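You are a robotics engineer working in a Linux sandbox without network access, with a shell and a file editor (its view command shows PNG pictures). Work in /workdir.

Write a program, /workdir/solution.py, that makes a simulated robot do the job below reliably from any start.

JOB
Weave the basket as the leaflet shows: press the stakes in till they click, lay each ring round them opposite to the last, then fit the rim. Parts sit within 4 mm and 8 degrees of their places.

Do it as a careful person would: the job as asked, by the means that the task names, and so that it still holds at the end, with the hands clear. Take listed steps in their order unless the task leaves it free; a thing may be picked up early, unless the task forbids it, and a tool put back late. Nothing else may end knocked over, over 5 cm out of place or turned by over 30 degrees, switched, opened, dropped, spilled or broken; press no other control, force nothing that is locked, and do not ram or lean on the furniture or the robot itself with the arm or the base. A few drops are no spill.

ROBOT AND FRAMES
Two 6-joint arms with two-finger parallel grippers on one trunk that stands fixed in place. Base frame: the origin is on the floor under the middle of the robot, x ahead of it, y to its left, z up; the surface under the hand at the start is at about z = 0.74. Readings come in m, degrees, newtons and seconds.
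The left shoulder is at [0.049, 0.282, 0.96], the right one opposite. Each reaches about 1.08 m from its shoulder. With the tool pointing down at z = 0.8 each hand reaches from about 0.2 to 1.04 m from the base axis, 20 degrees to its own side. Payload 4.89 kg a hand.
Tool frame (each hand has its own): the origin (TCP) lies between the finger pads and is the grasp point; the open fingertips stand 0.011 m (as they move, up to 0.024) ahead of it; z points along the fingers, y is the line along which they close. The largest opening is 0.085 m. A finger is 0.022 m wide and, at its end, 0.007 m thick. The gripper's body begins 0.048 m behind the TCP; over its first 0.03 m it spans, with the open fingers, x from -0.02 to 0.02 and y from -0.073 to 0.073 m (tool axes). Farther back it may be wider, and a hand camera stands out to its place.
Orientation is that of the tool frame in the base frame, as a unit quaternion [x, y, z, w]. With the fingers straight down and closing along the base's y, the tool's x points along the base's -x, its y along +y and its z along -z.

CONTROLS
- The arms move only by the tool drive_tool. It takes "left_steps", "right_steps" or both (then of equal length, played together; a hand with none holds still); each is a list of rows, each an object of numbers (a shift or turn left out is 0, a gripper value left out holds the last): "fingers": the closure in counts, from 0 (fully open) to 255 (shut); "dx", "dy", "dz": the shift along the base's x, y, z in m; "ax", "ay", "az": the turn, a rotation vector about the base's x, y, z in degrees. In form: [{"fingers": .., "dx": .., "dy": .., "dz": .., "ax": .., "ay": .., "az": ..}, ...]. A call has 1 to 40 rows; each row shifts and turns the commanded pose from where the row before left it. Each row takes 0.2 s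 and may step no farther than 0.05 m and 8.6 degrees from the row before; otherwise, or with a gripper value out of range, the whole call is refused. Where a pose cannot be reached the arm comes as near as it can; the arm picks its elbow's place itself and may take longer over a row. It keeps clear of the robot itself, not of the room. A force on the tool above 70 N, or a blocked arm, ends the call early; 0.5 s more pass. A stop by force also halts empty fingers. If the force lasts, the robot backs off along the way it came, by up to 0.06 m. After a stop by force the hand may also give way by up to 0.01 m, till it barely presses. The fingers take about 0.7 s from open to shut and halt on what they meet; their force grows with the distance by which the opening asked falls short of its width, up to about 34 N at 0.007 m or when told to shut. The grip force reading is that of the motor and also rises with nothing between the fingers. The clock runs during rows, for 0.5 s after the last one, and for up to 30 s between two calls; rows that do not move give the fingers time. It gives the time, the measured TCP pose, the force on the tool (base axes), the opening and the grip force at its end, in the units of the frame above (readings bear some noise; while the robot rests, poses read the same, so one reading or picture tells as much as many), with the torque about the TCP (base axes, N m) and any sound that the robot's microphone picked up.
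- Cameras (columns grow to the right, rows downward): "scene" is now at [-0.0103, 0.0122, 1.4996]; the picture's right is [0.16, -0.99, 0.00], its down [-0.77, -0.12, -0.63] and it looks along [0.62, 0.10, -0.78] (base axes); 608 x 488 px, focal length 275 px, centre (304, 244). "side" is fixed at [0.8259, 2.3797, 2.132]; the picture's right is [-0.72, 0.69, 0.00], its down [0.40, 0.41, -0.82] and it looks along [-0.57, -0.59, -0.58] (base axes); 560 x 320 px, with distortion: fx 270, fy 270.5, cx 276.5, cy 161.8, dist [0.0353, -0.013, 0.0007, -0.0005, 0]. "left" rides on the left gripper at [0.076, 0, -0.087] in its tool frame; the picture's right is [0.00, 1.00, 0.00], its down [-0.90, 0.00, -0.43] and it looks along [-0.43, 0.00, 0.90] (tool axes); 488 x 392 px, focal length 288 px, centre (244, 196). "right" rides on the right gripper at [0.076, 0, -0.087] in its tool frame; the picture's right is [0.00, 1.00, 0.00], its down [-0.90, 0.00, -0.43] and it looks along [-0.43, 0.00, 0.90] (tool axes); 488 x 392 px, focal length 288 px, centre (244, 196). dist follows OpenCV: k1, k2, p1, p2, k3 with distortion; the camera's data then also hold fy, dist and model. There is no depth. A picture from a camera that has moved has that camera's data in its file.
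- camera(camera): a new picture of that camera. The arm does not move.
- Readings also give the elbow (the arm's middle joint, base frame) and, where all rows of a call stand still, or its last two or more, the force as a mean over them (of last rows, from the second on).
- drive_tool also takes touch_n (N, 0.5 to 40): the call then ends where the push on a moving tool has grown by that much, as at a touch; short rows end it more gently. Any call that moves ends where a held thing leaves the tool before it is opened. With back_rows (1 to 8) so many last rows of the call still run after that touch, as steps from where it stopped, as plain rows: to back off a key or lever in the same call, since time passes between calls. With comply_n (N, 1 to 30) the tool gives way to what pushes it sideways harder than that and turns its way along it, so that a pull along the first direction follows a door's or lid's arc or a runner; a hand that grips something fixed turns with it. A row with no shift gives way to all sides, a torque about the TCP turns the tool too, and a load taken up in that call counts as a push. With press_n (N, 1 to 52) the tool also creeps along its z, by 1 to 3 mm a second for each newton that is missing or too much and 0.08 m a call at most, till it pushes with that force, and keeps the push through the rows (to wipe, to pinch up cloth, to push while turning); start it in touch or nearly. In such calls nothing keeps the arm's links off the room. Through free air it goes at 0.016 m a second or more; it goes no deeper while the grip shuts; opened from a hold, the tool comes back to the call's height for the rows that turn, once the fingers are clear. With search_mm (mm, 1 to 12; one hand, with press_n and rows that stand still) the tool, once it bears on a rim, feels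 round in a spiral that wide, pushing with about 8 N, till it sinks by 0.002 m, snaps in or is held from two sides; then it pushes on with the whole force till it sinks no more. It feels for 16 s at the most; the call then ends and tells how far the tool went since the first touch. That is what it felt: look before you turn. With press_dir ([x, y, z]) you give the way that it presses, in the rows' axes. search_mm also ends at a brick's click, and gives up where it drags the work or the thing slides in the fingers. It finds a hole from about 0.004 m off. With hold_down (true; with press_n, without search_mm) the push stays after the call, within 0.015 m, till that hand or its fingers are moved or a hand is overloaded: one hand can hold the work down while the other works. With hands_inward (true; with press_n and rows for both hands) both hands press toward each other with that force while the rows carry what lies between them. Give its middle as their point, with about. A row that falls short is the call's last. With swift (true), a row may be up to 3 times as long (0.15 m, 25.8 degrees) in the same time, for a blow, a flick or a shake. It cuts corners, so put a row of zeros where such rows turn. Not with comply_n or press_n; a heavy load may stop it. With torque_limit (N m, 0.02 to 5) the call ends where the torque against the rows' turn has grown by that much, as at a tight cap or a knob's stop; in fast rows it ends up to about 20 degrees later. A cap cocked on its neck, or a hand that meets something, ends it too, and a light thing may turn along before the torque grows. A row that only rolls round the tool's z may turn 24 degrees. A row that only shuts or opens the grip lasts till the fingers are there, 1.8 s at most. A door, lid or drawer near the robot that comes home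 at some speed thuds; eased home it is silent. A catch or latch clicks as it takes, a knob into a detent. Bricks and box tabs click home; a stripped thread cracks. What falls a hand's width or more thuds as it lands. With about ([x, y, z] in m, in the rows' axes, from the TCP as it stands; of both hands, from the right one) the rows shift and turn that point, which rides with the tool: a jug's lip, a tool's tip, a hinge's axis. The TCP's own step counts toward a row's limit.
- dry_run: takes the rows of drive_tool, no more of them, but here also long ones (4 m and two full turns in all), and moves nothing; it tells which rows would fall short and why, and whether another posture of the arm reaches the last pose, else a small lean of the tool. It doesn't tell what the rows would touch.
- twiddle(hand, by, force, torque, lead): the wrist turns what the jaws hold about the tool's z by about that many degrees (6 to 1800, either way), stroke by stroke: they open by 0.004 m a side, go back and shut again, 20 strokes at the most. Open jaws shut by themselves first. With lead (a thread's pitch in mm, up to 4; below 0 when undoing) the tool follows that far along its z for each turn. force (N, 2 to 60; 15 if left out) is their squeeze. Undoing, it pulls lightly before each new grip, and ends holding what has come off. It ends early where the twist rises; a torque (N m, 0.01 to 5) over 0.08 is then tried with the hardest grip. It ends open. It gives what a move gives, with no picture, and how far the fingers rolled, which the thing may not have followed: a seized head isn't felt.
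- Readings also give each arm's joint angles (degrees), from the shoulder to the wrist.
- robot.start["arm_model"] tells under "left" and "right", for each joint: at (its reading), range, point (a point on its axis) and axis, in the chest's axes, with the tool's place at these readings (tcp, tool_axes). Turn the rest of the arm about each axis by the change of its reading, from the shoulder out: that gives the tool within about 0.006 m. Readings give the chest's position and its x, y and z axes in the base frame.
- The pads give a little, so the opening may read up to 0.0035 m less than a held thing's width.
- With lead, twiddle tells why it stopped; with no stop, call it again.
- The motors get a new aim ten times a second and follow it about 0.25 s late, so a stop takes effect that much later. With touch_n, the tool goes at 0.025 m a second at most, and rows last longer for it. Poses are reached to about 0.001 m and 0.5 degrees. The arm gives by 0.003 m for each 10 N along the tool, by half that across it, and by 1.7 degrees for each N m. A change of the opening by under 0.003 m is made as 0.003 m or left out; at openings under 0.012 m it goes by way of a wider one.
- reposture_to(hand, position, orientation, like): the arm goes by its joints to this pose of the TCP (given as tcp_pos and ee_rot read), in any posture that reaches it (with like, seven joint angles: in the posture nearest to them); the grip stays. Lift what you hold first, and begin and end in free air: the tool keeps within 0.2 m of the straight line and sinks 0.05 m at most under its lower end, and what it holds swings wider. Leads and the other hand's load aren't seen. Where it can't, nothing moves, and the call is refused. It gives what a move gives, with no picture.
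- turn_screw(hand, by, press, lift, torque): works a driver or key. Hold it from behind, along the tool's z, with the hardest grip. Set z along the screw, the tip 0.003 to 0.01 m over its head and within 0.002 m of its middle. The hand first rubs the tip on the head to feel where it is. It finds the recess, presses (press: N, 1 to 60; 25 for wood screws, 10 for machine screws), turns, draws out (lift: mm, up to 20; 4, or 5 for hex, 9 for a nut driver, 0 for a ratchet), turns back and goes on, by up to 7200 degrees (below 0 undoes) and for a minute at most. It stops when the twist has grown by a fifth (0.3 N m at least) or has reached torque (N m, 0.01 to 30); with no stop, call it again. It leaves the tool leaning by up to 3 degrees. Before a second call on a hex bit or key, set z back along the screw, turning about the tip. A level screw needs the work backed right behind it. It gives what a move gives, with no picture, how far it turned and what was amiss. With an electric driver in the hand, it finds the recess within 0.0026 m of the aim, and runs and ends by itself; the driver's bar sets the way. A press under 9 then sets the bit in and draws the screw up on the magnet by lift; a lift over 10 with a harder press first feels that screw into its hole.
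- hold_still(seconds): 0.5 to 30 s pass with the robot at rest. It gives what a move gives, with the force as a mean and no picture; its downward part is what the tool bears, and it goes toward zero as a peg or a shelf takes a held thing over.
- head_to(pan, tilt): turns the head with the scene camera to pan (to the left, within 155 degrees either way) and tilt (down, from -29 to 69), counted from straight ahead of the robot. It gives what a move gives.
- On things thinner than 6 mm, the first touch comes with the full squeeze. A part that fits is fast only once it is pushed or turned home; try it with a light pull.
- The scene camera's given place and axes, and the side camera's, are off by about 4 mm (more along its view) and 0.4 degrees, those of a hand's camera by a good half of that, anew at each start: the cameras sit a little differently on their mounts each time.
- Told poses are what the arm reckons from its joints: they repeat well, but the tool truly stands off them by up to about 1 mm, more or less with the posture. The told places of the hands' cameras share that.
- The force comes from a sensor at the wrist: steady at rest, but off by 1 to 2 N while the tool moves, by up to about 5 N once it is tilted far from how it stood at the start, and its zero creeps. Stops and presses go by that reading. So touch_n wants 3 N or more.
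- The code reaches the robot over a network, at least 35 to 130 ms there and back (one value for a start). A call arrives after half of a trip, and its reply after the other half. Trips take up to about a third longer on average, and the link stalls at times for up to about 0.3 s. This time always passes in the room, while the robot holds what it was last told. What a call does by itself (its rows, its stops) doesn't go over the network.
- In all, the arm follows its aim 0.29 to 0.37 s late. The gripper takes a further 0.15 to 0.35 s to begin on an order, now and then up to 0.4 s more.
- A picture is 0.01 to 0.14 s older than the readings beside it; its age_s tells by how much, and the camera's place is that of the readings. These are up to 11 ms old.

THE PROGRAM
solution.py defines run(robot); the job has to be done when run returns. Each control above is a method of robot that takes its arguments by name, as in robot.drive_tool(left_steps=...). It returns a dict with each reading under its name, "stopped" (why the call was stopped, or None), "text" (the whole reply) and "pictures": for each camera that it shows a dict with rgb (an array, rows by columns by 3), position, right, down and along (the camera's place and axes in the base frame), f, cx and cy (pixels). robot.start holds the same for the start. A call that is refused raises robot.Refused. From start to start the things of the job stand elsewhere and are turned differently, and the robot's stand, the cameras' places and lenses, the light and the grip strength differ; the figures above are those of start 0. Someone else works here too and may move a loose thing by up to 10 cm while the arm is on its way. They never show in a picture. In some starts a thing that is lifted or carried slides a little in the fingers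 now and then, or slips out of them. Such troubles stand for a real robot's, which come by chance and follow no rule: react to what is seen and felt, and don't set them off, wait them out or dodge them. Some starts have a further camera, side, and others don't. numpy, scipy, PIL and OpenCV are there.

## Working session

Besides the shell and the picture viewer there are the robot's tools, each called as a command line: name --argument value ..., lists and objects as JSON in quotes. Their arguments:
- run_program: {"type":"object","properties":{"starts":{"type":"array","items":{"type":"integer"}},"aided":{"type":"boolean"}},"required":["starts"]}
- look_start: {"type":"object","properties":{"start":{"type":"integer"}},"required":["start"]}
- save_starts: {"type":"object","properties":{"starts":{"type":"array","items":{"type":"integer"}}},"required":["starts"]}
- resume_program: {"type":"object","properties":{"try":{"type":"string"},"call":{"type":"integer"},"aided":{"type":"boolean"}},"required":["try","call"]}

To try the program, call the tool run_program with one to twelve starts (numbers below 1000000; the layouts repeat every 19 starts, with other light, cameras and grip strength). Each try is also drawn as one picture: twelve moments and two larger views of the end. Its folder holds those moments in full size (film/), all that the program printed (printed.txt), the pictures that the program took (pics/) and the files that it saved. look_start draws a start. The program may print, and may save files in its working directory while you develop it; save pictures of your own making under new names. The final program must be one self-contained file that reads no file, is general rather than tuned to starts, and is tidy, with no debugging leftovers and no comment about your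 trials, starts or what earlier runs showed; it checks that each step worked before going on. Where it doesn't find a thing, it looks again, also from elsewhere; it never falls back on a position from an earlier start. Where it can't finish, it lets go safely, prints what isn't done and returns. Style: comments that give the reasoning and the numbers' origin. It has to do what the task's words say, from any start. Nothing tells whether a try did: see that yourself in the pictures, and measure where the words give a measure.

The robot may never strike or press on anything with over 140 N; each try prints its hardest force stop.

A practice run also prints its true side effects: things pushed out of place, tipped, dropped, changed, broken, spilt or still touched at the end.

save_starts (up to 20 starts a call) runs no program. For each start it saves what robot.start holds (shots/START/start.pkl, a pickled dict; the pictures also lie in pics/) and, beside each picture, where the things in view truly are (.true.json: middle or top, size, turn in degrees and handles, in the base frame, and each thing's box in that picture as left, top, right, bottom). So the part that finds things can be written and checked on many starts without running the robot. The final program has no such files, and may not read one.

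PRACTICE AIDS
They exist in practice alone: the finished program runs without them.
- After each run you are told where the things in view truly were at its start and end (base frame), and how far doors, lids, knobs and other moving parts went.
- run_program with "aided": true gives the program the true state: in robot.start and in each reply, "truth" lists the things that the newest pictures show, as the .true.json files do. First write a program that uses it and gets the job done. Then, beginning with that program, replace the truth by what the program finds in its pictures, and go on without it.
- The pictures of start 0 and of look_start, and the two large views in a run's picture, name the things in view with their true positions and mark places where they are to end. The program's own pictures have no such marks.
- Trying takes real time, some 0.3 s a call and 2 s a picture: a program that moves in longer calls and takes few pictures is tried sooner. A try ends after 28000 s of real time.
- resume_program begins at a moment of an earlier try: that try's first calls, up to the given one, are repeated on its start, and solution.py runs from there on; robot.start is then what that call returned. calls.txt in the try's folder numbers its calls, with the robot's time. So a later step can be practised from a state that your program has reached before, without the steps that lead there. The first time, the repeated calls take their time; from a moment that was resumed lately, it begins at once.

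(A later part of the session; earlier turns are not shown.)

View /workdir/v/ends2.png

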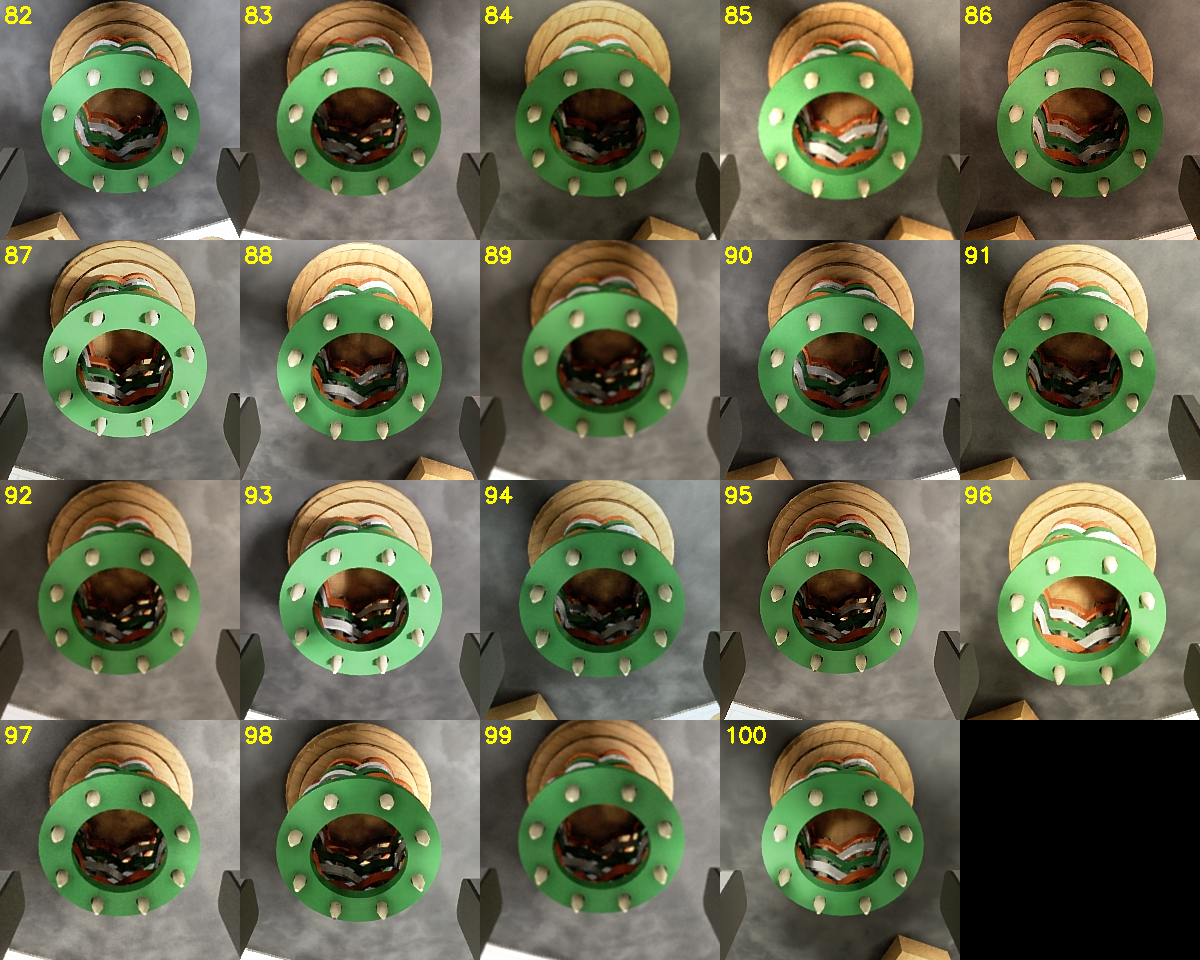

